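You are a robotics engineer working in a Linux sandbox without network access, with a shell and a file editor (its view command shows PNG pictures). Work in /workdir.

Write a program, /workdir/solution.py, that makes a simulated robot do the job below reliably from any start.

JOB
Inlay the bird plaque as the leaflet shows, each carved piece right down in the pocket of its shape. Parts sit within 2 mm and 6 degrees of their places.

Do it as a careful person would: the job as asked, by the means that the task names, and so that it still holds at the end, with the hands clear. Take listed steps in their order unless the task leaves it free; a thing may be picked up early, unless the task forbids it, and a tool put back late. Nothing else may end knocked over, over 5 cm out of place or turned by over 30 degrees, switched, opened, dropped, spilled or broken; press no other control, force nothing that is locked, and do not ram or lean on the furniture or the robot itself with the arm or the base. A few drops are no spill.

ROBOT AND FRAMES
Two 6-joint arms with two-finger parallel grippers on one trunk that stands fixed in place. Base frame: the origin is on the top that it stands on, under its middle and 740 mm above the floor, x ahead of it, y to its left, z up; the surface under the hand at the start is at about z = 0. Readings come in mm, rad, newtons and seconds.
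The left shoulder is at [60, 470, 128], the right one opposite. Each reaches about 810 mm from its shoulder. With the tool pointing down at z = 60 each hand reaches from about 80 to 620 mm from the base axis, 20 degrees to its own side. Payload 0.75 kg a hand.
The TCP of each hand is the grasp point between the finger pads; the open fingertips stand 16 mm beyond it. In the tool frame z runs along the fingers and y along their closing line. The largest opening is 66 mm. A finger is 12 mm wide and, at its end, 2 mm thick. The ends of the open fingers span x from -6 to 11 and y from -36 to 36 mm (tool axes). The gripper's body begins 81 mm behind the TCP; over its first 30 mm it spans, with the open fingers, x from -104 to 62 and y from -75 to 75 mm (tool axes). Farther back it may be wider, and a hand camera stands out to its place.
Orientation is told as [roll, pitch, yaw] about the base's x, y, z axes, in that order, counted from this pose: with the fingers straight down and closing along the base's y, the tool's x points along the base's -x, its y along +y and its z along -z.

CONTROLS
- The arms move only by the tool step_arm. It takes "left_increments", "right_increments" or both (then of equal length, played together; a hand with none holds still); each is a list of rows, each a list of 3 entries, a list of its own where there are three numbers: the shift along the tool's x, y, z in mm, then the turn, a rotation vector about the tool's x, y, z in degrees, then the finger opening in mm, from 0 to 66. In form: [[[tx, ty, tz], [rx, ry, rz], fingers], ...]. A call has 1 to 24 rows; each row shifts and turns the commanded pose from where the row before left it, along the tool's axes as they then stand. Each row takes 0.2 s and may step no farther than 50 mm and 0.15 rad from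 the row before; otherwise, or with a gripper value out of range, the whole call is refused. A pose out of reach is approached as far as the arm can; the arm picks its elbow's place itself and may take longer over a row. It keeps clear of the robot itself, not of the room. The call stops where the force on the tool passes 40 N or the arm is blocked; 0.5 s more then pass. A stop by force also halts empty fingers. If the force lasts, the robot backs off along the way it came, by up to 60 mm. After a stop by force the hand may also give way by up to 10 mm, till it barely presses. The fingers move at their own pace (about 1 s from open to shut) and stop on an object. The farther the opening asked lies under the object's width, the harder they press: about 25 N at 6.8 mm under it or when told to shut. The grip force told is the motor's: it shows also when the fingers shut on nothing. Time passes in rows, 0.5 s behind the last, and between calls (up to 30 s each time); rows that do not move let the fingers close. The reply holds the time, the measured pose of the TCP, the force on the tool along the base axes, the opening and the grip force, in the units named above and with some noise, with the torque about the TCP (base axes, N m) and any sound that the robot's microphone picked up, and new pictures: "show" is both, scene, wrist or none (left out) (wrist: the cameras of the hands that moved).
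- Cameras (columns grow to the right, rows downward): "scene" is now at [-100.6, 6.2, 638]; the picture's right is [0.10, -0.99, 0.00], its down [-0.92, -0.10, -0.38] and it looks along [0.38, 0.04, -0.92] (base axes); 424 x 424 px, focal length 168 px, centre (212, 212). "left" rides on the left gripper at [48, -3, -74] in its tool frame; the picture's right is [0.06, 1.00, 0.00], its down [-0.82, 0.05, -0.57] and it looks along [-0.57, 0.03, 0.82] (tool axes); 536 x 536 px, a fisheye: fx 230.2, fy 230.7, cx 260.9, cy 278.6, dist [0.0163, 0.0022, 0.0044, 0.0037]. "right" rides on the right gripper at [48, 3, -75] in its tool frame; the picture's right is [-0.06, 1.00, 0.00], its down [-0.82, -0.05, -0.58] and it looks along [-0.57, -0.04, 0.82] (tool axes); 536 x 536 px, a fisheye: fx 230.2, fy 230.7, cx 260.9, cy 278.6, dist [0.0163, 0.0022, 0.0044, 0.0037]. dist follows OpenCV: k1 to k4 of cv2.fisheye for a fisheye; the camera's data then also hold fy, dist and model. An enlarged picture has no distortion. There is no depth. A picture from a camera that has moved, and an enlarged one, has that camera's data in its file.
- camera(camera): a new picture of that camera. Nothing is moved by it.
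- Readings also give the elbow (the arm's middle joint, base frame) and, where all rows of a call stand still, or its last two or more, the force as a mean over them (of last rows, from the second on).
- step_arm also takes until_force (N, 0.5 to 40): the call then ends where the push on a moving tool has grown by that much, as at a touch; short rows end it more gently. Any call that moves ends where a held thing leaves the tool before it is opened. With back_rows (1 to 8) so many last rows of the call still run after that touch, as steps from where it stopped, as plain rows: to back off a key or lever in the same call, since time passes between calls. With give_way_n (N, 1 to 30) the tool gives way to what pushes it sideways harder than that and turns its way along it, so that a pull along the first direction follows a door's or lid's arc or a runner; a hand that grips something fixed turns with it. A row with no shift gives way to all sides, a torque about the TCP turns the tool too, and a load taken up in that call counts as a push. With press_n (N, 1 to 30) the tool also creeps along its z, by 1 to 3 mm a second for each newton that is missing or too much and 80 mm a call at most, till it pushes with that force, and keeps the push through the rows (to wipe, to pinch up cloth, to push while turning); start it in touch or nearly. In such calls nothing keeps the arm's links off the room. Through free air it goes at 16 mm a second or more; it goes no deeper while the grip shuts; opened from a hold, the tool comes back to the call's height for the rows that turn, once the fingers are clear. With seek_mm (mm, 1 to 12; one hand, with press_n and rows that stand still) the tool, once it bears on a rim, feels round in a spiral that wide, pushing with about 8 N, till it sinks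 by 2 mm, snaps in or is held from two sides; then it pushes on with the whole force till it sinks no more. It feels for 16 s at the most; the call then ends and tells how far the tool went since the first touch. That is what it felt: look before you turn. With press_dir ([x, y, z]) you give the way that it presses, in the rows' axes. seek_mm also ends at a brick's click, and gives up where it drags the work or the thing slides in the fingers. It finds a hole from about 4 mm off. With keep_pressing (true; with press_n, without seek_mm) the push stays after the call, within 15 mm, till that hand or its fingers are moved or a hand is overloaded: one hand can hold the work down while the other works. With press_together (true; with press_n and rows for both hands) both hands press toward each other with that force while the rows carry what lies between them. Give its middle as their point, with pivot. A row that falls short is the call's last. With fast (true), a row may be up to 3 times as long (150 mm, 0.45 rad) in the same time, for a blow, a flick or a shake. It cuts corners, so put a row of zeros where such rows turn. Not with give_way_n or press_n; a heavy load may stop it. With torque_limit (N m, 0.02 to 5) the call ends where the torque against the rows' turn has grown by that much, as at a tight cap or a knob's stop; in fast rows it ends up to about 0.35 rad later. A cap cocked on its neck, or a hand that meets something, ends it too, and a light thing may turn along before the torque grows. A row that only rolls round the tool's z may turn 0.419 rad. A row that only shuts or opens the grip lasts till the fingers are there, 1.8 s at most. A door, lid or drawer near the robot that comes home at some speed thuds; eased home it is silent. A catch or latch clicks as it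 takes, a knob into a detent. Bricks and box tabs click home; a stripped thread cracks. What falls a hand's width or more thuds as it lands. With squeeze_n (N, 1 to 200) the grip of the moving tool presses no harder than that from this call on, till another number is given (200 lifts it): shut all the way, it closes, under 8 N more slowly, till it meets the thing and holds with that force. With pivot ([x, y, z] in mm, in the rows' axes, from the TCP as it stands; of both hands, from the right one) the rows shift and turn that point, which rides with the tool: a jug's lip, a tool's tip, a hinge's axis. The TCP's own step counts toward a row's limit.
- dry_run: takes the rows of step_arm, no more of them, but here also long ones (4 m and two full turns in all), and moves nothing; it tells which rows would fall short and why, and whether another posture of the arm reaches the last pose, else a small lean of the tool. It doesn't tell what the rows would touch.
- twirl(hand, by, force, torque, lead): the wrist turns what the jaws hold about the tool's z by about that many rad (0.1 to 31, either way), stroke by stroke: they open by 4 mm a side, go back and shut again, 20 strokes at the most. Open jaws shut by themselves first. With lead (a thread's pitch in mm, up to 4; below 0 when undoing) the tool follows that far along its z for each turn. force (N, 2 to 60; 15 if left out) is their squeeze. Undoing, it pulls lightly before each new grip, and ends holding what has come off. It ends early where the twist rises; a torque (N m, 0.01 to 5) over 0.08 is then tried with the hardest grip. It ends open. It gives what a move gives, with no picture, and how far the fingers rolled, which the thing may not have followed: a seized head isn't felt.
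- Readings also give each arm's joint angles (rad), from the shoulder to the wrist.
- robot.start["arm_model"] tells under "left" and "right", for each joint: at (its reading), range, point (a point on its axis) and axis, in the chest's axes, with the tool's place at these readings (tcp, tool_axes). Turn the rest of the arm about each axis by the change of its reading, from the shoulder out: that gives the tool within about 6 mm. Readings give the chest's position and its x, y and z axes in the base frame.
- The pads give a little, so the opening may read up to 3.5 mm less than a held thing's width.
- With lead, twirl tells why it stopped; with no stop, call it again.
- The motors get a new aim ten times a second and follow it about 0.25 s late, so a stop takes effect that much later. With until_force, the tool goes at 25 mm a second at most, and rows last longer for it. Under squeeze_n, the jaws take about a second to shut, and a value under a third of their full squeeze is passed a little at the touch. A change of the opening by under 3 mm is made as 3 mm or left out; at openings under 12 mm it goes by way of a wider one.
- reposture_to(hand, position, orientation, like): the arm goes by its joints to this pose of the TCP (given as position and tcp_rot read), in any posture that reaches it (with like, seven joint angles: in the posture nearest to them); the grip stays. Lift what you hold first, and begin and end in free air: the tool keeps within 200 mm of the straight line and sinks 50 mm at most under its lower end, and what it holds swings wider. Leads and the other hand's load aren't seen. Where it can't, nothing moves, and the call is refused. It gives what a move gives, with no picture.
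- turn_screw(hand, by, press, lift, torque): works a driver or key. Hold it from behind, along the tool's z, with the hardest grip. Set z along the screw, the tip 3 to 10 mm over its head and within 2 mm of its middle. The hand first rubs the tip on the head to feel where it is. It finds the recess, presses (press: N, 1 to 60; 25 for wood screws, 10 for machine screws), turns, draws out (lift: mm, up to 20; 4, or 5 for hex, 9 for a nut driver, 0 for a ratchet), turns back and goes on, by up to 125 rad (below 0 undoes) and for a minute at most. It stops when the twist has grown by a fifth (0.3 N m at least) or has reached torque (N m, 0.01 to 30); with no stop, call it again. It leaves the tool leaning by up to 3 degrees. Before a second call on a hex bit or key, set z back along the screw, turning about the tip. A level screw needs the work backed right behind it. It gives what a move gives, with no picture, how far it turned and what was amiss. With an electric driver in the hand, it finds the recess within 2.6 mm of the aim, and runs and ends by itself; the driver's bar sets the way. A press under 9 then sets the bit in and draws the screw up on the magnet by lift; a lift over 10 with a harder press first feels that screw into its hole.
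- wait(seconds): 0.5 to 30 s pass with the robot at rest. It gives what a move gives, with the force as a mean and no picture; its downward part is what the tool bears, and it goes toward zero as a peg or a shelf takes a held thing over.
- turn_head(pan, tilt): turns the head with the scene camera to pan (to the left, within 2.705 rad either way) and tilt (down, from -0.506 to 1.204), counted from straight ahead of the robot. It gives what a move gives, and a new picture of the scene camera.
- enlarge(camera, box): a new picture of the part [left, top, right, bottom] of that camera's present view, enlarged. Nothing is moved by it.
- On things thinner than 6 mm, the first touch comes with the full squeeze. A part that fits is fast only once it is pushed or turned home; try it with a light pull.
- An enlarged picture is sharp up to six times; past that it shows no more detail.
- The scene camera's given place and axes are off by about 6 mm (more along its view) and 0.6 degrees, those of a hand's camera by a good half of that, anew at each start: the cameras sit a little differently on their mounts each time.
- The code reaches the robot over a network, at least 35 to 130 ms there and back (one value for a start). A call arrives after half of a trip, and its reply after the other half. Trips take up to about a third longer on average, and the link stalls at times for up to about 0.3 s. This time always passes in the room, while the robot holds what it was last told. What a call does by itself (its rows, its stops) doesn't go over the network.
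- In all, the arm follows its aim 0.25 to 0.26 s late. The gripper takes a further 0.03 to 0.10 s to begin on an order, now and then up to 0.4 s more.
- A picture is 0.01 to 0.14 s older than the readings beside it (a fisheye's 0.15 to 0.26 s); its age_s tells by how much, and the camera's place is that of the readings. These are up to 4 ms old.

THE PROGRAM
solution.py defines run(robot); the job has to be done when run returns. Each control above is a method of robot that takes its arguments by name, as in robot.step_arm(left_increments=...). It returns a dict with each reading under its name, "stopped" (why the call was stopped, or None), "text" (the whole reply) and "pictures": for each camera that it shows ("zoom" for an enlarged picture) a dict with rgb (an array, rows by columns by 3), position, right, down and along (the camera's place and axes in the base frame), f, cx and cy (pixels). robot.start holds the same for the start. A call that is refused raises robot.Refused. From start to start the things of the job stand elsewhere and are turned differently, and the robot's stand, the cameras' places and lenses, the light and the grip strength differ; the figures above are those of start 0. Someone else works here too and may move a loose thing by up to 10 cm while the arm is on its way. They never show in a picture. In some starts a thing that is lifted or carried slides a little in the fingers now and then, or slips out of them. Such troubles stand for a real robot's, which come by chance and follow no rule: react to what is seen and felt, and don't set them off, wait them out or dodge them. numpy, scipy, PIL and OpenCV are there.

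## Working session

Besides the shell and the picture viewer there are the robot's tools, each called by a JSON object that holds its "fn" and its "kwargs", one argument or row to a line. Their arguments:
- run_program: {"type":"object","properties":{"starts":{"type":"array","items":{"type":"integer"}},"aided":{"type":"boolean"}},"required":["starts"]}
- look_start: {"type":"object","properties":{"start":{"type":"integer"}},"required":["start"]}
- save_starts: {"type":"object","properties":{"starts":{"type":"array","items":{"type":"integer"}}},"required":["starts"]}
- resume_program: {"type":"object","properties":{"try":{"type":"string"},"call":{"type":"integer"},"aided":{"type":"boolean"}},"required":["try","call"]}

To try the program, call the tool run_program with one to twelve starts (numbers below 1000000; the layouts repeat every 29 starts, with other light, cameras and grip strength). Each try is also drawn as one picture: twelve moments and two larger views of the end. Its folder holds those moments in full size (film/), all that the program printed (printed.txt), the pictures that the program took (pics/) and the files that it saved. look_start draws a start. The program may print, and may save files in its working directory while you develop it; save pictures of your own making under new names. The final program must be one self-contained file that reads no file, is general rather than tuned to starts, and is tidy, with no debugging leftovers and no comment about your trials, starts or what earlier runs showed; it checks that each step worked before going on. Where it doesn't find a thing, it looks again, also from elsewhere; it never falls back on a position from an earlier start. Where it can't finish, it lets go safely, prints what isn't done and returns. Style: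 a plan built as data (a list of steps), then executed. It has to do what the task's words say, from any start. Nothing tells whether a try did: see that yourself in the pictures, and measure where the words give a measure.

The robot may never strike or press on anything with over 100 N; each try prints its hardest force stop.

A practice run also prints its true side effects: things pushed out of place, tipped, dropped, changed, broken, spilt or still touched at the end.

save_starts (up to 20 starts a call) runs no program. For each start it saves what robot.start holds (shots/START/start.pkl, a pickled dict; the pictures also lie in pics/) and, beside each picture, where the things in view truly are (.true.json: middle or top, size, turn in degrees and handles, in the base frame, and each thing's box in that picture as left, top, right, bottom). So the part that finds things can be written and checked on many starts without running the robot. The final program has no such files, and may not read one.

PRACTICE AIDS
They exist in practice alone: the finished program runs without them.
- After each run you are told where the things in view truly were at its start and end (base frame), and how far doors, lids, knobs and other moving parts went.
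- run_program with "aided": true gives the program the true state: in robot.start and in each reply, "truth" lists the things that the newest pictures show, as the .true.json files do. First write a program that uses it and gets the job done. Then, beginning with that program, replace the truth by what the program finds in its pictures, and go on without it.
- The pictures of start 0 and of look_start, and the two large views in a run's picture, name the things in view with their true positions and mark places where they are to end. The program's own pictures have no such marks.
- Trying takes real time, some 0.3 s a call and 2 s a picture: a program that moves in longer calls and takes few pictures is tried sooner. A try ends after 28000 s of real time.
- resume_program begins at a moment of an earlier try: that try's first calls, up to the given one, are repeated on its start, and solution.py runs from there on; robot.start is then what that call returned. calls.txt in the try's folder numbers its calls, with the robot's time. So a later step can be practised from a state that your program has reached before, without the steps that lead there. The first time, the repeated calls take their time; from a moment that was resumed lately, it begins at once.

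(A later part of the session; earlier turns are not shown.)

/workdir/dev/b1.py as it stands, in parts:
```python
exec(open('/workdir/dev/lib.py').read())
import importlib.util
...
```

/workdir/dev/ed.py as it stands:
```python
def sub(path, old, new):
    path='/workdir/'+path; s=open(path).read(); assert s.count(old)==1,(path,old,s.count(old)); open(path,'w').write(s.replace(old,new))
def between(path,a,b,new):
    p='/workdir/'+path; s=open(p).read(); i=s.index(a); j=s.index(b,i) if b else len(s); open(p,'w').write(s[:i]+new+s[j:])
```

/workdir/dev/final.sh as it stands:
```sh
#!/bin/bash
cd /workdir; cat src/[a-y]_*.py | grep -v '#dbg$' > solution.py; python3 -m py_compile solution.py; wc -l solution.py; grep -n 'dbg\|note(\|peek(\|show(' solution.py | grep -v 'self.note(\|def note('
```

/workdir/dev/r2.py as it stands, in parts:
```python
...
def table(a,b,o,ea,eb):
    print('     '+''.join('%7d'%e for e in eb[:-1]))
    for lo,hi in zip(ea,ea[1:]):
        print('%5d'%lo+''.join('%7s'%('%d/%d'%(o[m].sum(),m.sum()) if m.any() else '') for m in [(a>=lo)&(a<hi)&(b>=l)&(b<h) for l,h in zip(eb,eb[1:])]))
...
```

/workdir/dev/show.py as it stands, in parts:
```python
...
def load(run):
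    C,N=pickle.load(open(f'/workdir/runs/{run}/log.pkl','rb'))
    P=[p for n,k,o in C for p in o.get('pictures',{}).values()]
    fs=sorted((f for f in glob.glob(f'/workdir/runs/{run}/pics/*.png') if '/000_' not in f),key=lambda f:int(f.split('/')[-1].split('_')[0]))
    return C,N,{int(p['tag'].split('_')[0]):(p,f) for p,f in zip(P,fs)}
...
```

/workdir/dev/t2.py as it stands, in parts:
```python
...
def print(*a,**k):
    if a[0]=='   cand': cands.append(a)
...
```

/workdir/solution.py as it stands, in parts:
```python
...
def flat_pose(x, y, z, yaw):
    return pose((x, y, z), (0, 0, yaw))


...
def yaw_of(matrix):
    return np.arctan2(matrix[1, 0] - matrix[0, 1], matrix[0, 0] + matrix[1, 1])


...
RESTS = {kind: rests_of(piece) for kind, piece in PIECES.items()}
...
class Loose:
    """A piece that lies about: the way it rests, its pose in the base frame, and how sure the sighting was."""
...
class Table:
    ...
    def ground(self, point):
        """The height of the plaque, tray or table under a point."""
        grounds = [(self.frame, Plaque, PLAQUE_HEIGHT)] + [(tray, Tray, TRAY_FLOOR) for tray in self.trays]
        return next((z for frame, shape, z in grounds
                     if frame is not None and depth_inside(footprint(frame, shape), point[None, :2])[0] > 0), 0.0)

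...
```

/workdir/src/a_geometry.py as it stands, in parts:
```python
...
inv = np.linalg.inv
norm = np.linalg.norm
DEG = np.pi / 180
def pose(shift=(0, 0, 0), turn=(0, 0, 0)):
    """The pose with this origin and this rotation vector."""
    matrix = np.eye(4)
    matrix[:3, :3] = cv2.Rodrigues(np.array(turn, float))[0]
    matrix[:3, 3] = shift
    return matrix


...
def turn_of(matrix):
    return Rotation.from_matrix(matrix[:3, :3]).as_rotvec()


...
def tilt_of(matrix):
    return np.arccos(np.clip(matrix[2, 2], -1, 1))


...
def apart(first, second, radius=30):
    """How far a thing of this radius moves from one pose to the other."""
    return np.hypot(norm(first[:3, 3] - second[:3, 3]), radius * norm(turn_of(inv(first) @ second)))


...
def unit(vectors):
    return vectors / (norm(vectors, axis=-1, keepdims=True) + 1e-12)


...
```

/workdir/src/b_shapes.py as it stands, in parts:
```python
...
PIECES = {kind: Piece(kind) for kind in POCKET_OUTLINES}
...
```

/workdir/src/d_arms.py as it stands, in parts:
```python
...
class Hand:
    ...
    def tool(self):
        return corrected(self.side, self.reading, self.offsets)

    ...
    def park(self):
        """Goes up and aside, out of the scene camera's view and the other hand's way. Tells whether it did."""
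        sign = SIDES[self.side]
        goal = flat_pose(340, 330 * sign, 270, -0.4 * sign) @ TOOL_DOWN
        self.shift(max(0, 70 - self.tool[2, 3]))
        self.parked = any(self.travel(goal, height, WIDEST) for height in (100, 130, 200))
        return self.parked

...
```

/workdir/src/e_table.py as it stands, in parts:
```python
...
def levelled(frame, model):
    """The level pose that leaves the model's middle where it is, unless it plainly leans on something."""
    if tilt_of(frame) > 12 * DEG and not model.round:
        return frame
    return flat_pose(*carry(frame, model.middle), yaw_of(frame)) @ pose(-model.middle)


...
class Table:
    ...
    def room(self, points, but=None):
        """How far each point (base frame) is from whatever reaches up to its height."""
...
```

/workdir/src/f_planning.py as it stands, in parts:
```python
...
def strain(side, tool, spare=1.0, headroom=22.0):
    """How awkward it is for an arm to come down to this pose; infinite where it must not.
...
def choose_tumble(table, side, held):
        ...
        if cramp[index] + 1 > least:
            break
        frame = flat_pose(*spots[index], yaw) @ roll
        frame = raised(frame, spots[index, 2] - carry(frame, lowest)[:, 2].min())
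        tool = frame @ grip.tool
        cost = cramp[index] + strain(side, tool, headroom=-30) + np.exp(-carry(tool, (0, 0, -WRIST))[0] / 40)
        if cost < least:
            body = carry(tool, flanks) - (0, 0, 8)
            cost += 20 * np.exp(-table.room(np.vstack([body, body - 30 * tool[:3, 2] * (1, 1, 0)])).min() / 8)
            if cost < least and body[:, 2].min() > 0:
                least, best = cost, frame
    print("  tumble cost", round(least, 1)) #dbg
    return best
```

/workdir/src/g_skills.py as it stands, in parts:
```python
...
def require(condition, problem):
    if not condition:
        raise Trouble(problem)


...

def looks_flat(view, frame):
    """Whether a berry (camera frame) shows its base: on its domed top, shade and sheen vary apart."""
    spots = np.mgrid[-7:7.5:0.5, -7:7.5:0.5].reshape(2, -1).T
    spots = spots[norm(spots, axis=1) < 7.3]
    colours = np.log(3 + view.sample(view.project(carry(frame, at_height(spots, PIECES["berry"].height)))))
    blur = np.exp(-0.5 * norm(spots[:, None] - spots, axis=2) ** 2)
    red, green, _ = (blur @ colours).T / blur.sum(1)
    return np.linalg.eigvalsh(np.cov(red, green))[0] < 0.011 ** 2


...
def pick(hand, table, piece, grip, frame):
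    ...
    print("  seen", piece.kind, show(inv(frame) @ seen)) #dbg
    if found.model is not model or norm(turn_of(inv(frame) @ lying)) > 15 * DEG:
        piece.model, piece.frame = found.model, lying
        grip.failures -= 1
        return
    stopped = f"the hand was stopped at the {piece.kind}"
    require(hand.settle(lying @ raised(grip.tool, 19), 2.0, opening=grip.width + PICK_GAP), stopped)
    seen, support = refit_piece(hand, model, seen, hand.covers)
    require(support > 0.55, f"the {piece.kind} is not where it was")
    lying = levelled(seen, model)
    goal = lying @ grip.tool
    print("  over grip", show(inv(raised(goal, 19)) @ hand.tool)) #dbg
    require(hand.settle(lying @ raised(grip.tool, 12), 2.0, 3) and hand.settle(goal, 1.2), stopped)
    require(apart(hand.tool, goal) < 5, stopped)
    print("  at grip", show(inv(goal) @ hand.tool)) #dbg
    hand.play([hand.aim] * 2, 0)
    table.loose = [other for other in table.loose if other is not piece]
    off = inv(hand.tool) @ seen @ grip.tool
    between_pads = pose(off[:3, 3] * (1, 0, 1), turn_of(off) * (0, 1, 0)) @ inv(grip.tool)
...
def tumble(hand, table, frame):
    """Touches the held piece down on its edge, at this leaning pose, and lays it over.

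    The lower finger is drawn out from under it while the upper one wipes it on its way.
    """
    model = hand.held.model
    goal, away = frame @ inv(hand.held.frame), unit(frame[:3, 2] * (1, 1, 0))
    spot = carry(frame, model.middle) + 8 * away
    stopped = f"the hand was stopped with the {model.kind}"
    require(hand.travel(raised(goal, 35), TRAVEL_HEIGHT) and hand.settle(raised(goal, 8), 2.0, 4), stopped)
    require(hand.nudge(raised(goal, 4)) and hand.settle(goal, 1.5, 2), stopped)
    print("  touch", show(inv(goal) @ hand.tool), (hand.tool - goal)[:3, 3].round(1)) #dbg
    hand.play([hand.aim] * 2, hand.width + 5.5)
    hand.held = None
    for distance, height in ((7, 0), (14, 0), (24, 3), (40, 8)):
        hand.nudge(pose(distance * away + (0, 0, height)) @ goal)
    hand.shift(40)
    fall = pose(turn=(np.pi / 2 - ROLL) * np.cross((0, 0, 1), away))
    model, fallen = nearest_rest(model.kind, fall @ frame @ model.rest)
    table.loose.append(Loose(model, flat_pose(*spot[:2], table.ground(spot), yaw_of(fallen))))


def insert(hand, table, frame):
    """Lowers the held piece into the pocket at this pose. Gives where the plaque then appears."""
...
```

```bash
cd /workdir; cat src/e_table.py
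```

```text
# ----------------------------------------------------------------------------- what lies on the table

SURVEY_TILES = ((280, 290), (310, 20), (290, -260))
SURE = 0.25
UPRIGHT = (5, 5, 5, 0.01, 0.01, 0.2)
LEANING = (5, 5, 5, 0.06, 0.06, 0.2)


@dataclass(eq=False)
class Loose:
    """A piece that lies about: the way it rests, its pose in the base frame, and how sure the sighting was."""
    model: Piece
    frame: np.ndarray
    merit: float = 1.0

    @property
    def kind(self):
        return self.model.kind


def yaws_of(model, step):
    return [0.0] if model.round else np.arange(0, 360, step) * DEG


def turns_of(model):
    """The turns that leave a piece as it was."""
    return [flat_pose(0, 0, 0, step * 15 * DEG) for step in range(24 if model.round else 1)]


def nearest_rest(kind, frame):
    """The way of lying flat that comes nearest to a piece's own pose, and the pose that goes with it."""
    model, turn = max(itertools.product((model for model in RESTS[kind] if not model.leaning), turns_of(PIECES[kind])),
                      key=lambda option: option[0].rest[2, :3] @ (frame @ option[1])[2, :3])
    return model, frame @ turn @ inv(model.rest)


def levelled(frame, model):
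    """The level pose that leaves the model's middle where it is, unless it plainly leans on something."""
    if tilt_of(frame) > 12 * DEG and not model.round:
        return frame
    return flat_pose(*carry(frame, model.middle), yaw_of(frame)) @ pose(-model.middle)


def slid(frame, eye, model, z):
    """The pose moved along the line of sight until the model's foot is at this height."""
    top = sight_at(carry(frame, [(0, 0, model.height)]), eye, z + model.height)[0]
    return flat_pose(*top[:2], z, yaw_of(frame))


def footprint(frame, model):
    return carry(frame, at_height(model.outline, 0))[:, :2]


class Table:
    """The plaque, the trays and the loose pieces as they were last seen."""

    def __init__(self, robot):
        self.robot = robot
        self.lens = View(robot.start["pictures"]["scene"])
        self.plaque = Plaque()
        self.frame = None
        self.trays, self.loose, self.mistaken = [], [], []

    def look(self, point, half):
        box = self.lens.box(carry(inv(self.lens.pose), point), half)
        return View(self.robot.enlarge(camera="scene", box=box)["pictures"]["zoom"])

    def survey(self, recheck):
        """Looks the table over with the scene camera; to recheck is to look at the inlaid pieces too."""
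        views = [self.look((*tile, 20), 245) for tile in SURVEY_TILES]
        self.trays = [self.find_tray(views[index], SURVEY_TILES[index]) for index in (0, 2)]
        self.frame, self.loose = None, []
        self.find_plaque(views[1], SURVEY_TILES[1], UPRIGHT)
        if recheck and self.frame is not None:
            self.check_inlaid()
        self.find_pieces(list(zip(views, SURVEY_TILES)), UPRIGHT)

    def missing(self):
        """How many pieces of each kind the empty pockets need beyond those known to lie about."""
        needed = Counter(kind_of(pocket) for pocket in POCKETS if pocket not in self.plaque.filled)
        return needed - Counter(piece.kind for piece in self.loose)

    def is_free(self, point):
        return all(depth_inside(footprint(frame, model), point[None, :2])[0] < -3 for frame, model in self.pieces())

    def admit(self, sightings):
        """Takes the surest sightings that do not overlap, as many as there are pieces missing."""
        for piece in sorted(sightings, key=lambda piece: -piece.merit):
            misses = sum(other.kind == piece.kind and apart(other.frame, piece.frame, 0) < 20 for other in self.mistaken)
            if self.missing()[piece.kind] and self.is_free(piece.frame[:3, 3]) and misses < 1 + 2 * (piece.merit > SURE):
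                self.loose.append(piece)
        print("survey", None if self.frame is None else (self.frame[:2, 3].round(), round(yaw_of(self.frame) / DEG)), [t[:2, 3].round() for t in self.trays], [(p.kind, RESTS[p.kind].index(p.model), p.frame[:3, 3].round().tolist(), round(float(p.merit), 2)) for p in self.loose], self.missing()) #dbg

    def find_plaque(self, view, tile, trust, hidden=None):
        centre = np.array([*tile, PLAQUE_HEIGHT])
        overhead = Overhead(view, centre, 300, 3, hidden)
        matches = overhead.match(self.plaque, centre, 180, np.arange(0, 360, 3) * DEG)
        fit = best_fit(view, self.plaque, distinct(matches, 4), (6, 3, 1.5), trust, hidden)
        note("survey", view, self.plaque, fit, hidden) #dbg
        if fit.support > 0.55:
            self.frame = slid(view.pose @ fit.pose, view.pose[:3, 3], self.plaque, 0)

    def check_inlaid(self):
        """Marks as doubtful the pockets whose pieces no longer show where they were left."""
        view = self.look(carry(self.frame, Plaque.middle), 150)
        fit = best_fit(view, self.plaque, [self.frame], (6, 3, 1.5, 1), UPRIGHT)
        note("inlaid", view, self.plaque, fit) #dbg
        for pocket, frame in self.plaque.inlaid.items():
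            shown = judge(view, PIECES[kind_of(pocket)], fit.pose @ frame, self.plaque.cover(pocket, fit.pose))
            print("  inlaid", pocket, round(shown.support, 2), shown.count) #dbg
            if shown.support < 0.6:
                self.plaque.doubtful.add(pocket)

    @staticmethod
    def find_tray(view, tile):
        centre = np.array([*tile, Tray.height])
        return Overhead(view, centre, 300, 3).match(Tray(), centre, 150, np.arange(-30, 31, 2) * DEG)[0][1]

    def find_pieces(self, tiles, trust, hidden=None):
        """Finds the missing pieces in these (view, tile) pairs: first those that plainly stand upright."""
        planes = [(view, Overhead(view, (*tile, 23), 240, 1.25, hidden)) for view, tile in tiles]
        standing = list(self.sightings(planes, trust, hidden, upright=True))
        self.admit([piece for piece in standing if piece.merit > SURE])
        self.admit(standing + list(self.sightings(planes, trust, hidden, upright=False)))

    def sightings(self, planes, trust, hidden, upright):
        """Whatever has the colour and the shape of a missing piece, upright or toppled."""
        for kind, (view, overhead) in itertools.product(self.missing(), planes):
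            models = [model for model in RESTS[kind] if model.upright == upright]
            for likeness, spot in overhead.spots(TINTS[kind], min(PIECES[kind].radius, 25), 12):
                if not upright and not self.is_free(spot):
                    continue
                for model in models:
                    matches = overhead.match(model, spot, 0.4 * model.radius + 3, yaws_of(model, 10))
                    if matches[0][0] < 0.4:
                        continue
                    fit = best_fit(view, model, distinct(matches, 2), (3, 1.5), LEANING if model.leaning else trust, hidden)
                    if fit.support > 0.7:
                        frame = self.grounded(view.pose @ fit.pose, view.pose[:3, 3], model)
                        print('   cand', kind, frame[:3, 3].round(), '%.2f %.2f %.2f' % (fit.support, matches[0][0], likeness), RESTS[kind].index(model)) #dbg
                        yield Loose(model, frame, fit.support ** 2 * matches[0][0] * likeness ** 0.5)

    def grounded(self, frame, eye, model):
        """A piece's pose, slid along the line of sight onto whatever it stands on."""
        grounds = [(tray, Tray, TRAY_FLOOR) for tray in self.trays]
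        if self.frame is not None:
            grounds.insert(0, (self.frame, Plaque, PLAQUE_HEIGHT))
        for ground, shape, z in grounds:
            resting = slid(frame, eye, model, z)
            if depth_inside(footprint(ground, shape), resting[None, :2, 3])[0] > 0:
                return resting
        return slid(frame, eye, model, 0)

    def ground(self, point):
        """The height of the plaque, tray or table under a point."""
        grounds = [(self.frame, Plaque, PLAQUE_HEIGHT)] + [(tray, Tray, TRAY_FLOOR) for tray in self.trays]
        return next((z for frame, shape, z in grounds
                     if frame is not None and depth_inside(footprint(frame, shape), point[None, :2])[0] > 0), 0.0)

    def on_plaque(self, frame, margin=0):
        return depth_inside(footprint(self.frame, Plaque), frame[None, :2, 3])[0] > -margin

    def is_hollow(self, frame):
        """Whether a piece at this pose would be deeper in the plaque than a pocket is."""
        return self.on_plaque(frame, -8) and frame[2, 3] < PLAQUE_HEIGHT - POCKET_DEPTH - 3.5

    def pieces(self, but=None, doubtful=True):
        """The pose and the model of every piece, loose or in a pocket."""
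        sunk = {} if self.frame is None else self.plaque.filled if doubtful else self.plaque.inlaid
        return ([(self.frame @ frame, PIECES[kind_of(pocket)]) for pocket, frame in sunk.items()]
                + [(piece.frame, piece.model) for piece in self.loose if piece is not but])

    def room(self, points, but=None):
        """How far each point (base frame) is from whatever reaches up to its height."""
        room = np.full(len(points), 200.0)
        for frame, model in [(self.frame, self.plaque)] + self.pieces(but, doubtful=False):
            low = points[:, 2] < frame[2, 3] + model.height - 0.3
            if low.any():
                room[low] = np.minimum(room[low], -depth_inside(footprint(frame, model), points[low]))
        for tray in self.trays:
            to_rim = np.abs(depth_inside(footprint(tray, Tray), points) - 2.5) - 3
            room = np.where(points[:, 2] < Tray.height + 1, np.minimum(room, to_rim), room)
        return room
```

```bash
cd /workdir; cat src/b_shapes.py
```

```text
# ----------------------------------------------------------------------------- the kit's shapes

CLEARANCE = 0.46
POCKET_DEPTH = 5.55

POCKET_OUTLINES = {
    "body": [(-29.92, 32.54), (-23.21, 24.58), (-24.97, 4.55), (-22.72, -8.25), (-15.51, -24.92),
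             (-7.15, -32.75), (1.64, -38.50), (18.37, -36.13), (25.84, -38.06), (29.53, -43.66),
             (27.99, -12.62), (24.52, -1.73), (10.12, 19.72), (6.53, 36.67), (3.23, 41.91), (-3.19, 44.57),
             (-11.54, 43.45), (-19.04, 37.62)],
    "wing": [(-2.64, 27.37), (-6.95, 27.33), (-14.63, 21.52), (-15.70, 9.49), (-13.17, -1.27), (-2.56, -24.38),
             (10.21, -23.16), (16.18, -23.70), (15.26, -4.68), (12.08, 4.97)],
    "tail": [(-13.80, 15.89), (-6.54, -12.72), (5.11, -14.61), (16.30, -14.56), (1.88, 15.96)],
    "branch": [(-28.64, 11.65), (-31.90, 3.53), (-29.61, -3.23), (6.85, -9.42), (32.29, -8.59), (35.83, 0.28),
               (8.36, 6.59)],
    "long leaf": [(29.23, -0.25), (15.27, 7.71), (-0.08, 11.26), (-16.26, 7.50), (-27.34, -0.39),
                  (-16.64, -7.83), (-2.22, -10.92), (12.76, -8.33)],
    "short leaf": [(20.07, 0.73), (8.85, 10.41), (-3.35, 12.71), (-13.64, 7.97), (-19.08, 0.73),
                   (-12.13, -8.80), (0.06, -13.32), (12.58, -8.50)],
    "berry": [(9.61 * np.cos(k * np.pi / 8), 9.61 * np.sin(k * np.pi / 8)) for k in range(16)],
}
# Each piece's carved top: how far it lies within the pocket's outline, and the height at which its
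# edge shows on the far side and on the near side.
TOPS = {"body": (0.51, 19.56, 19.81), "wing": (0.48, 16.87, 17.01), "tail": (0.33, 17.90, 18.21),
        "branch": (0.40, 17.35, 16.45), "long leaf": (0.37, 17.01, 17.28), "short leaf": (0.29, 16.84, 16.92),
        "berry": (0.38, 16.79, 17.11)}
# Colours against the table's wood, as logarithms of red over green, blue over green, and green.
RED, WALNUT = (0.52, 0.15, -0.72), (0.2, 0.1, -0.6)
TINTS = {"body": (-0.07, 0.14, 0.19), "wing": RED, "tail": RED, "berry": RED, "branch": (0.24, -0.09, -0.41),
         "long leaf": (-0.35, -0.28, -0.25), "short leaf": (0.0, -0.45, 0.06)}
# Weights of red, green and blue that rise from walnut to pale wood, even in shade, and from black to any colour.
PALER, BRIGHTER = np.array([-2.6, 5.0, -1.2]), np.array([0, 1.7, 0])
PLAQUE_HALF, PLAQUE_HEIGHT = 105.0, 24.0
TRAY_FLOOR = 6.3

# name: (kind of piece, x, y, yaw in degrees), from the plaque's middle, the bird's head toward +y
POCKETS = {
    "body": ("body", -7.53, 13.47, 0.0),
    "wing": ("wing", 0.37, 4.77, 0.0),
    "tail": ("tail", 22.78, -48.04, 0.0),
    "branch": ("branch", -36.39, -39.39, 0.0),
    "left long leaf": ("long leaf", -67.19, 17.79, 102.94),
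    "upper long leaf": ("long leaf", 62.34, 61.27, 52.90),
    "lower long leaf": ("long leaf", 69.23, -42.20, -52.17),
    "upper short leaf": ("short leaf", -66.10, 72.52, 126.59),
    "right short leaf": ("short leaf", 68.55, 7.86, 11.61),
    "lower short leaf": ("short leaf", -66.57, -74.13, -143.31),
    "upper berry": ("berry", 19.97, 77.91, 0.0),
    "lower berry": ("berry", -12.01, -77.99, 0.0),
}


def kind_of(pocket):
    return POCKETS[pocket][0]


def seat(pocket):
    """The pose of the seated piece in the plaque's frame; the wing's pocket is in the body."""
    _, x, y, yaw = POCKETS[pocket]
    z = PLAQUE_HEIGHT - POCKET_DEPTH
    if pocket == "wing":
        z += TOPS["body"][1] - POCKET_DEPTH
    return flat_pose(x, y, z, yaw * DEG)


def pocket_outline(pocket):
    return carry(seat(pocket), at_height(np.array(POCKET_OUTLINES[kind_of(pocket)]), 0))[:, :2]


@dataclass
class Edges:
    """Points on a model's edges, with the edges' directions.

    rise weighs red, green and blue so that their sum rises toward the left of the direction;
    it is zero where any change of colour will do.
    """
    points: np.ndarray
    directions: np.ndarray
    rise: np.ndarray

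    @staticmethod
    def around(polygon, z, spacing, rise=(0, 0, 0)):
        points, sides = along_sides(polygon, spacing)
        directions = unit(np.roll(polygon, -1, 0) - polygon)[sides]
        return Edges(at_height(points, z), at_height(directions, 0), np.tile(rise, (len(points), 1)))

    @staticmethod
    def line(start, end, count, rise=(0, 0, 0)):
        points = np.linspace(start, end, count + 2)[1:-1]
        return Edges(points, np.tile(unit(end - start), (count, 1)), np.tile(rise, (count, 1)))

    @staticmethod
    def join(parts):
        return Edges(*(np.concatenate(column) for column in
                       zip(*((e.points, e.directions, e.rise) for e in parts))))

    def __getitem__(self, keep):
        return Edges(self.points[keep], self.directions[keep], self.rise[keep])

    def __len__(self):
        return len(self.points)

    def moved(self, matrix):
        return Edges(carry(matrix, self.points), self.directions @ matrix[:3, :3].T, self.rise)

    def inward(self, distance):
        """The points of an outline's edges, moved this far into it."""
        return self.points + distance * np.cross((0, 0, 1), self.directions)

    def facing(self, eye):
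        """Above zero where the eye is on the outer side of an outline's edge."""
        sight = unit(eye - self.points)
        return sight[:, 0] * self.directions[:, 1] - sight[:, 1] * self.directions[:, 0]


def sight_at(points, eye, z):
    """Where the lines from the eye through the points cross the height z."""
    return points + (eye - points) * ((z - points[:, 2]) / (eye[2] - points[:, 2]))[:, None]


class Piece:
    """A carved piece: an upright prism whose frame lies in the middle of its underside."""

    upright, on_side, leaning = True, False, False
    rest = np.eye(4)

    def __init__(self, kind):
        self.kind, self.round = kind, kind == "berry"
        margin, self.height, near_height = TOPS[kind]
        self.outline = inset(np.array(POCKET_OUTLINES[kind]), CLEARANCE)
        self.radius = norm(self.outline, axis=1).max()
        self.middle = np.array([0, 0, self.height / 2])
        self.corners = at_height(self.outline, 0)
        self.hull = np.vstack([self.corners, at_height(self.outline, self.height)])
        spacing = 1.5 if kind == "body" else 1.0
        top = inset(np.array(POCKET_OUTLINES[kind]), margin)
        self.far, self.near = Edges.around(top, self.height, spacing), Edges.around(top, near_height, spacing)
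        self.foot = Edges.around(self.outline, 0, spacing)
        self.marks = self.foot[:0]
        if kind == "body":
            wing = pocket_outline("wing") - seat("body")[:2, 3]
            self.marks = Edges.around(wing, self.height, spacing)

    def top(self, eye, least=0.07):
        """The top's edges, but for those that run close beside the foot's."""
        return Edges.join([self.far[self.far.facing(eye) < 0.015], self.near[self.near.facing(eye) > least]])

    def edges(self, eye):
        """The edges that show from the eye, which is given in the piece's frame."""
        above = eye[2] > self.height / 2
        parts, rim = ([self.top(eye), self.marks], self.foot) if above else ([self.foot], self.near)
        walls = [rim[rim.facing(eye) > 0.012]]
        facing = -(inward_normals(self.outline) * unit(eye - self.corners)[:, :2]).sum(1)
        for corner, this, last in zip(self.corners, facing, np.roll(facing, 1)):
            if this * last < 0 and max(this, last) > 0.05:
                walls.append(Edges.line(corner, corner + (0, 0, self.height), 10))
        walls = Edges.join(walls)
        if 0 < eye[2] < self.height + 1:
            return Edges.join([walls, parts[0][parts[0].facing(eye) > 0.012]])
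        clear = depth_inside(self.outline, sight_at(walls.points, eye, self.height * above)) < -0.15
        return Edges.join(parts + [walls[clear]])

    def hides(self, points, eye, margin=1.0):
        """Which points lie behind or within the piece as seen from the eye (all in its frame)."""
        hidden = np.zeros(len(points), bool)
        near = norm(np.cross(points - self.middle, unit(eye - points)), axis=1) < self.radius + 12 + margin
        for z in np.linspace(0, self.height, 5):
            test = near & (points[:, 2] < z + 1)
            hidden[test] |= depth_inside(self.outline, sight_at(points[test], eye, z)) > -margin
        return hidden


class Toppled:
    """A piece that lies upside down, or with its top toward +y: on its side, or leaning on something.

    Its frame is level and lies on the ground under the piece; rest is the piece's own frame in it.
    """

    upright = False

    def __init__(self, piece, turn):
        self.piece, self.kind = piece, piece.kind
        self.on_side, self.leaning = turn[2, 2] > -0.5, turn[2, 2] > 0.5
        self.round = piece.round and not self.on_side
        self.rest = pose((*-carry(turn, piece.middle)[:2], -carry(turn, piece.hull)[:, 2].min())) @ turn
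        self.hull, self.middle = carry(self.rest, piece.hull), carry(self.rest, piece.middle)
        self.outline = convex(self.hull) if self.on_side else carry(self.rest, piece.corners)[::-1, :2]
        self.height, self.radius = self.hull[:, 2].max(), piece.radius

    def edges(self, eye):
        return self.piece.edges(carry(inv(self.rest), eye)).moved(self.rest)


def rests_of(piece):
    """The ways in which a piece can lie: upright, upside down, and on or toward each side that it balances on."""
    corners = convex(piece.outline)
    yaws = []
    for start, end in zip(corners, np.roll(corners, -1, 0)):
        along = unit(end - start)
        if start @ along < 0 < end @ along and norm(start - start @ along * along) < 30:
            yaws.append(np.pi - np.arctan2(along[1], along[0]))
    turns = [(180, 0)] + ([(-90, 0)] if piece.round else list(itertools.product((-90, -30), yaws)))
    return [piece] + [Toppled(piece, pose(turn=(roll * DEG, 0, 0)) @ pose(turn=(0, 0, yaw))) for roll, yaw in turns]


PIECES = {kind: Piece(kind) for kind in POCKET_OUTLINES}
RESTS = {kind: rests_of(piece) for kind, piece in PIECES.items()}


class Plaque:
    """The dark plaque with its pale pocket floors; its frame lies in the middle of its underside.

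    filled gives the pose of the piece in each pocket that has one; doubtful names those
    of them whose piece has yet to be seen right down.
    """

    outline = PLAQUE_HALF * np.array([(-1, -1), (1, -1), (1, 1), (-1, 1)], float)
    middle = np.array([0, 0, PLAQUE_HEIGHT])
    height = PLAQUE_HEIGHT
    radius = 150.0

    def __init__(self):
        self.filled, self.doubtful = {}, set()
        self.far = Edges.around(self.outline, PLAQUE_HEIGHT, 2.5, -PALER)
        self.near = Edges.around(self.outline, PLAQUE_HEIGHT, 2.5, BRIGHTER)
        self.outlines = {name: pocket_outline(name) for name in POCKETS if name != "wing"}
        self.rims = {name: Edges.around(outline, PLAQUE_HEIGHT, 1.5, PALER)
                     for name, outline in self.outlines.items()}

    @property
    def inlaid(self):
        return {name: frame for name, frame in self.filled.items() if name not in self.doubtful}

    def empty(self, pocket):
        """Notes that this pocket has no piece; the wing's pocket goes with the body."""
        for name in (pocket, "wing") if pocket == "body" else (pocket,):
            self.filled.pop(name, None)
            self.doubtful.discard(name)

    def edges(self, eye):
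        """The border, the rims of the pale floors and the tops of inlaid pieces, as far as they show."""
        floor = PLAQUE_HEIGHT - POCKET_DEPTH
        parts = [self.far[self.far.facing(eye) < 0], self.near[self.near.facing(eye) > 0.04]]
        for name, rim in self.rims.items():
            if name not in self.filled:
                near = rim[rim.facing(eye) >= 0]
                far = rim[rim.facing(eye) < 0].moved(pose((0, 0, -POCKET_DEPTH)))
                for edges, z in ((near, floor), (far, PLAQUE_HEIGHT)):
                    parts.append(edges[depth_inside(self.outlines[name], sight_at(edges.inward(1), eye, z)) > 0.8])
        edges = Edges.join(parts)
        parts = [edges[~self.hides(edges.points, eye)]]
        for name, frame in self.inlaid.items():
            top = PIECES[kind_of(name)].top(carry(inv(frame), eye), 0.2).moved(frame)
            parts.append(top[~self.hides(top.points, eye, but=name)])
        return Edges.join(parts)

    def hides(self, points, eye, but=None):
        """Which points lie behind inlaid pieces."""
        hidden = np.zeros(len(points), bool)
        for name, frame in self.filled.items():
            if name != but:
                into = inv(frame)
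                hidden |= PIECES[kind_of(name)].hides(carry(into, points), carry(into, eye), 1.5)
        return hidden

    def cover(self, pocket, frame):
        """Tells which points of a pocket's piece are sunk or behind others, with the plaque at this pose.

        The pose and the points are in a camera's frame.
        """
        into, rim = inv(frame), seat(pocket)[2, 3] + POCKET_DEPTH + 0.7
        return lambda points: (carry(into, points)[:, 2] < rim) | self.hides(carry(into, points), into[:3, 3], pocket)

    def place_of(self, pocket):
        """Where a piece belongs; the wing goes by where the body has come to lie."""
        return self.filled["body"] @ inv(seat("body")) @ seat("wing") if pocket == "wing" else seat(pocket)


class Tray:
    """A shallow wooden tray, known by its rim."""

    outline = np.array([(-145, -130), (145, -130), (145, 130), (-145, 130)], float)
    height = 15.0
    radius = 195.0
    middle = np.array([0, 0, height])
    rim = Edges.around(inset(outline, 2.5), height - 3, 6.0)

    def edges(self, eye):
        return self.rim


class Fingers:
    """The fingertips as the hand's camera sees them, in the tool's frame."""

    TIP = np.array([3.4, 0.0, 16.6])
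    PROFILE = np.array([(14.7, 10.3, -10), (8.45, 1.9, 16.6), (8.45, 0.3, 16.6), (-1.6, 0.3, 16.6), (-9.4, 0.3, -30)])
    KNUCKLE = np.array([21.5, 0.0, -37.5])
    middle = TIP

    def __init__(self, opening):
        self.opening = opening
        self.profiles = {side: (self.PROFILE + (0, opening / 2, 0)) * (1, side, 1) for side in (1, -1)}

    def edges(self, eye):
        return Edges.join([Edges.line(start, end, count, -side * BRIGHTER) for side, profile in self.profiles.items()
                           for start, end, count in zip(profile, profile[1:], (20, 2, 10, 24))])

    def hides(self, points, eye, margin=1.0):
        sights = unit(points - eye)
        by_knuckles = sights @ np.cross((0, 1, 0), self.KNUCKLE - eye) < 0
        hidden = np.zeros(len(points), bool)
        for side, profile in self.profiles.items():
            normals = side * unit(np.cross(profile[:-1] - eye, profile[1:] - eye))
            outer, _, end, inner = (sights @ normals.T < margin / norm(self.TIP - eye)).T
            hidden |= (points[:, 1] * side > self.opening / 2 + 0.5) & (outer | by_knuckles) & end & inner
        return hidden
```

```bash
cd /workdir; rm -rf src_v3; cp -r src src_v3; cat > /tmp/e.py <<'EOF'
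import sys; sys.path.insert(0,'/workdir/dev')
from ed import *
sub('src/f_planning.py','''            cost += 20 * np.exp(-table.room(np.vstack([body, body - 30 * tool[:3, 2] * (1, 1, 0)])).min() / 8)
''','''            cost += 20 * np.exp(-table.room(np.vstack([body, body - 30 * tool[:3, 2] * (1, 1, 0)])).min() / 8)
            cost += 0.3 * strain(side, pose(40 * unit(frame[:3, 2] * (1, 1, 0))) @ tool, headroom=-30)
''')
sub('src/d_arms.py','for height in (100, 130, 200))','for height in (100, 0, 200))')
sub('src/e_table.py','''    """The level pose that leaves the model's middle where it is, unless it plainly leans on something."""
    if tilt_of(frame) > 12 * DEG and not model.round:''','''    """The level pose that leaves the model's middle where it is, unless it plainly leans on something."""
    if tilt_of(frame) > 12 * DEG and not PIECES[model.kind].round:''')
sub('src/g_skills.py','''    require(support > 0.55, f"the {piece.kind} is not where it was")
    lying = levelled(seen, model)
''','''    require(support > 0.55 and norm(turn_of(inv(lying) @ levelled(seen, model))) < 20 * DEG,
            f"the {piece.kind} is not where it was")
    lying = levelled(seen, model)
''')
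sub('src/g_skills.py','''def looks_flat(view, frame):
    """Whether a berry (camera frame) shows its base: on its domed top, shade and sheen vary apart."""
''','''def doming(view, frame):
    """How domed the upper face of a berry (camera frame) looks: unlike on its base, shade and sheen vary apart."""
''')
sub('src/g_skills.py','''    return np.linalg.eigvalsh(np.cov(red, green))[0] < 0.011 ** 2
''','''    return np.sqrt(abs(np.linalg.eigvalsh(np.cov(red, green))[0]))
''')
EOF
python3 /tmp/e.py; grep -n "looks_flat" -r src dev/*.py; cat dev/b1.py | head -60
```

```text
src/g_skills.py:91:        model = RESTS[model.kind][int(looks_flat(view, inv(view.pose) @ frame))]
exec(open('/workdir/dev/lib.py').read())
import importlib.util
spec=importlib.util.spec_from_file_location('showm','/workdir/dev/show.py'); sh=importlib.util.module_from_spec(spec); spec.loader.exec_module(sh)
rows=[]
g=np.arange(-9,9.1,0.25); X,Y=np.meshgrid(g,g); R=np.hypot(X,Y)
for run in sorted(r[14:] for r in glob.glob('/workdir/runs/0[12]*_start*') if r[14:17] in('016','019','022','023','024')):
    C,N,P=sh.load(run)
    for n in N:
        if n['what'] in('refit berry','search berry') and n['support']>0.6 and 'pose' in n:
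            i=int(n['tag'].split('_')[0]); T=n['cam']@n['pose']
            tr=[(np.linalg.norm(np.array(x['centre'][:2])-T[:2,3]),x['tilt']) for x in C[i-1][2].get('truth',[]) if x['name']=='berry']
            tilt=min(tr)[1] if tr else 0
            if 20<tilt<160 or run[:3] in('022','024') and not tr: continue
            v=View(sh.pic(run,i))
            px=v.project(carry(n['pose'],np.dstack([X,Y,X*0+17.2]).reshape(-1,3)))
            c=v.sample(px).reshape(*X.shape,3)
            rows.append((run,i,n['what'][0],bool(n['hand']['held']),tilt>160,c))
    sh.load.cache_clear()
pickle.dump(rows,open('/workdir/dev/berries.pkl','wb')); print(len(rows),sum(r[4] for r in rows))
```

```bash
cd /workdir; cat > /tmp/b.py <<'EOF'
import pickle, numpy as np
from scipy.ndimage import gaussian_filter
rows=pickle.load(open('/workdir/dev/berries.pkl','rb'))
g=np.arange(-9,9.1,0.25); X,Y=np.meshgrid(g,g); R=np.hypot(X,Y)
m=(R<7.3)
out=[]
for run,i,w,held,up,c in rows:
    L=np.log(3+c)
    r,gg=[gaussian_filter(L[...,k]*m,4)/np.maximum(gaussian_filter(m*1.0,4),1e-6) for k in (0,1)]
    v=np.sqrt(np.linalg.eigvalsh(np.cov(r[m],gg[m]))[0])
    out.append((up,w,held,v,run,i, np.std(r[m]),np.std(gg[m])))
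for up in (False,True):
    for w in 'sr':
        v=sorted(round(o[3]*1000) for o in out if o[0]==up and o[1]==w and not o[2])
        print(up,w,v)
for o in out:
    if o[0] and not o[2]: print(o[1],round(o[3]*1000),o[4],o[5],round(o[6],3),round(o[7],3))
EOF
python3 /tmp/b.py
```

```text
False s [14, 16, 17, 19, 20, 21, 21, 21, 21, 21, 21, 21, 22, 22, 22, 23, 23, 23, 23, 24, 24, 25, 25, 25, 26, 26, 26, 26, 26, 26, 26, 26, 26, 26, 26, 26, 26, 26, 27, 27, 27, 27, 27, 27, 27, 27, 28, 28, 28, 28, 28, 28, 28, 28, 28, 28, 28, 28, 29, 29, 29, 29, 29, 29, 29, 29, 30, 30, 30, 30, 30, 30, 30, 31, 31, 31, 32, 32, 32, 32, 32, 32, 32, 32, 33, 33, 33, 35, 36, 36, 38, 40, 40, 41, 42, 43, 45, 46, 48]
False r [17, 18, 18, 20, 20, 21, 21, 21, 22, 22, 22, 22, 22, 22, 22, 23, 23, 23, 23, 23, 24, 24, 24, 24, 25, 25, 25, 25, 26, 26, 26, 26, 27, 27, 27, 27, 28, 28, 28, 28, 28, 28, 29, 29, 29, 29, 29, 29, 29, 30, 30, 30, 30, 30, 30, 30, 30, 31, 31, 31, 31, 31, 31, 31, 31, 31, 31, 32, 32, 32, 32, 32, 33, 33, 33, 33, 33, 33, 33, 33, 33, 33, 33, 34, 34, 34, 34, 34, 34, 34, 34, 34, 35, 35, 35, 35, 35, 35, 35, 35, 36, 36, 36, 36, 36, 36, 36, 36, 37, 37, 37, 37, 37, 37, 38, 39, 39, 39, 39, 40, 40, 40, 40, 40, 40, 41, 41, 41, 41, 41, 41, 42, 42, 42, 42, 42, 44, 44, 44, 44, 45, 46, 46, 46, 46, 46, 46, 47, 47, 48, 48, 48, 48, 48, 49, 49, 49, 49, 50, 50, 50, 51, 51, 51, 52, 52, 52, 53, 55, 56]
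True s [4, 4, 4, 5, 5, 5, 7, 9, 10, 16, 17, 53]
True r [2, 3, 3, 4, 5, 6, 6, 9, 10, 11, 12, 18, 18]
s 17 022_start11 1045 0.04 0.046
r 18 022_start11 1050 0.054 0.056
s 5 022_start2 1192 0.047 0.04
r 3 022_start2 1195 0.049 0.038
r 3 022_start2 1237 0.045 0.038
s 4 022_start2 1297 0.056 0.049
s 4 022_start2 1301 0.053 0.043
r 6 022_start2 1303 0.125 0.088
r 5 022_start2 1338 0.049 0.042
r 10 022_start2 1476 0.449 0.419
s 10 022_start2 1478 0.429 0.406
s 53 022_start2 1499 0.058 0.168
s 7 022_start2 1512 0.392 0.383
r 11 022_start2 1525 0.043 0.038
r 4 022_start6 876 0.076 0.066
s 5 024_start11 1129 0.087 0.073
s 5 024_start11 1131 0.086 0.069
r 9 024_start11 1135 0.052 0.049
s 4 024_start2 1074 0.051 0.043
s 9 024_start2 1076 0.055 0.051
r 12 024_start2 1081 0.065 0.063
s 16 024_start2 1147 0.039 0.027
r 18 024_start2 1151 0.055 0.031
r 2 024_start2 1209 0.048 0.041
r 6 024_start2 1450 0.048 0.034
```

```bash
cd /workdir; cat > /tmp/e.py <<'EOF'
import sys; sys.path.insert(0,'/workdir/dev')
from ed import *
sub('src/g_skills.py','''        model = RESTS[model.kind][int(looks_flat(view, inv(view.pose) @ frame))]
''','''        upturned = doming(view, inv(view.pose) @ frame) < (0.011 if expected.upright else 0.0185)
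        model = RESTS[model.kind][int(upturned)]
''')
sub('src/g_skills.py','''    table.loose.append(Loose(model, flat_pose(*spot[:2], table.ground(spot), yaw_of(fallen))))
''','''    if model.round:  # A berry may have been on its side either way round: it has to prove upright.
        model = RESTS[model.kind][1]
    table.loose.append(Loose(model, flat_pose(*spot[:2], table.ground(spot), yaw_of(fallen))))
''')
EOF
python3 /tmp/e.py; dev/final.sh; awk 'length>120 {print FILENAME": "FNR": "length}' solution.py; python3 -m pyflakes solution.py 2>&1 | head; head -30 solution.py; ls src
```

```text
1769 solution.py
solution.py: 1001: 121
solution.py: 1002: 121
solution.py: 1045: 124
solution.py: 1709: 122
python3.13: No module named pyflakes
import contextlib
import functools
import itertools
from collections import Counter
from dataclasses import dataclass

import cv2
import numpy as np
from numpy.lib.stride_tricks import sliding_window_view
from scipy.ndimage import map_coordinates, maximum_filter, median_filter
from scipy.optimize import least_squares
from scipy.spatial import ConvexHull
from scipy.spatial.transform import Rotation

# ----------------------------------------------------------------------------- geometry
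# Lengths are in mm and angles in rad. A pose is a 4 x 4 matrix.

inv = np.linalg.inv
norm = np.linalg.norm
DEG = np.pi / 180


def pose(shift=(0, 0, 0), turn=(0, 0, 0)):
    """The pose with this origin and this rotation vector."""
    matrix = np.eye(4)
    matrix[:3, :3] = cv2.Rodrigues(np.array(turn, float))[0]
    matrix[:3, 3] = shift
    return matrix


a_geometry.py
b_shapes.py
c_vision.py
d_arms.py
e_table.py
f_planning.py
g_skills.py
h_job.py
```

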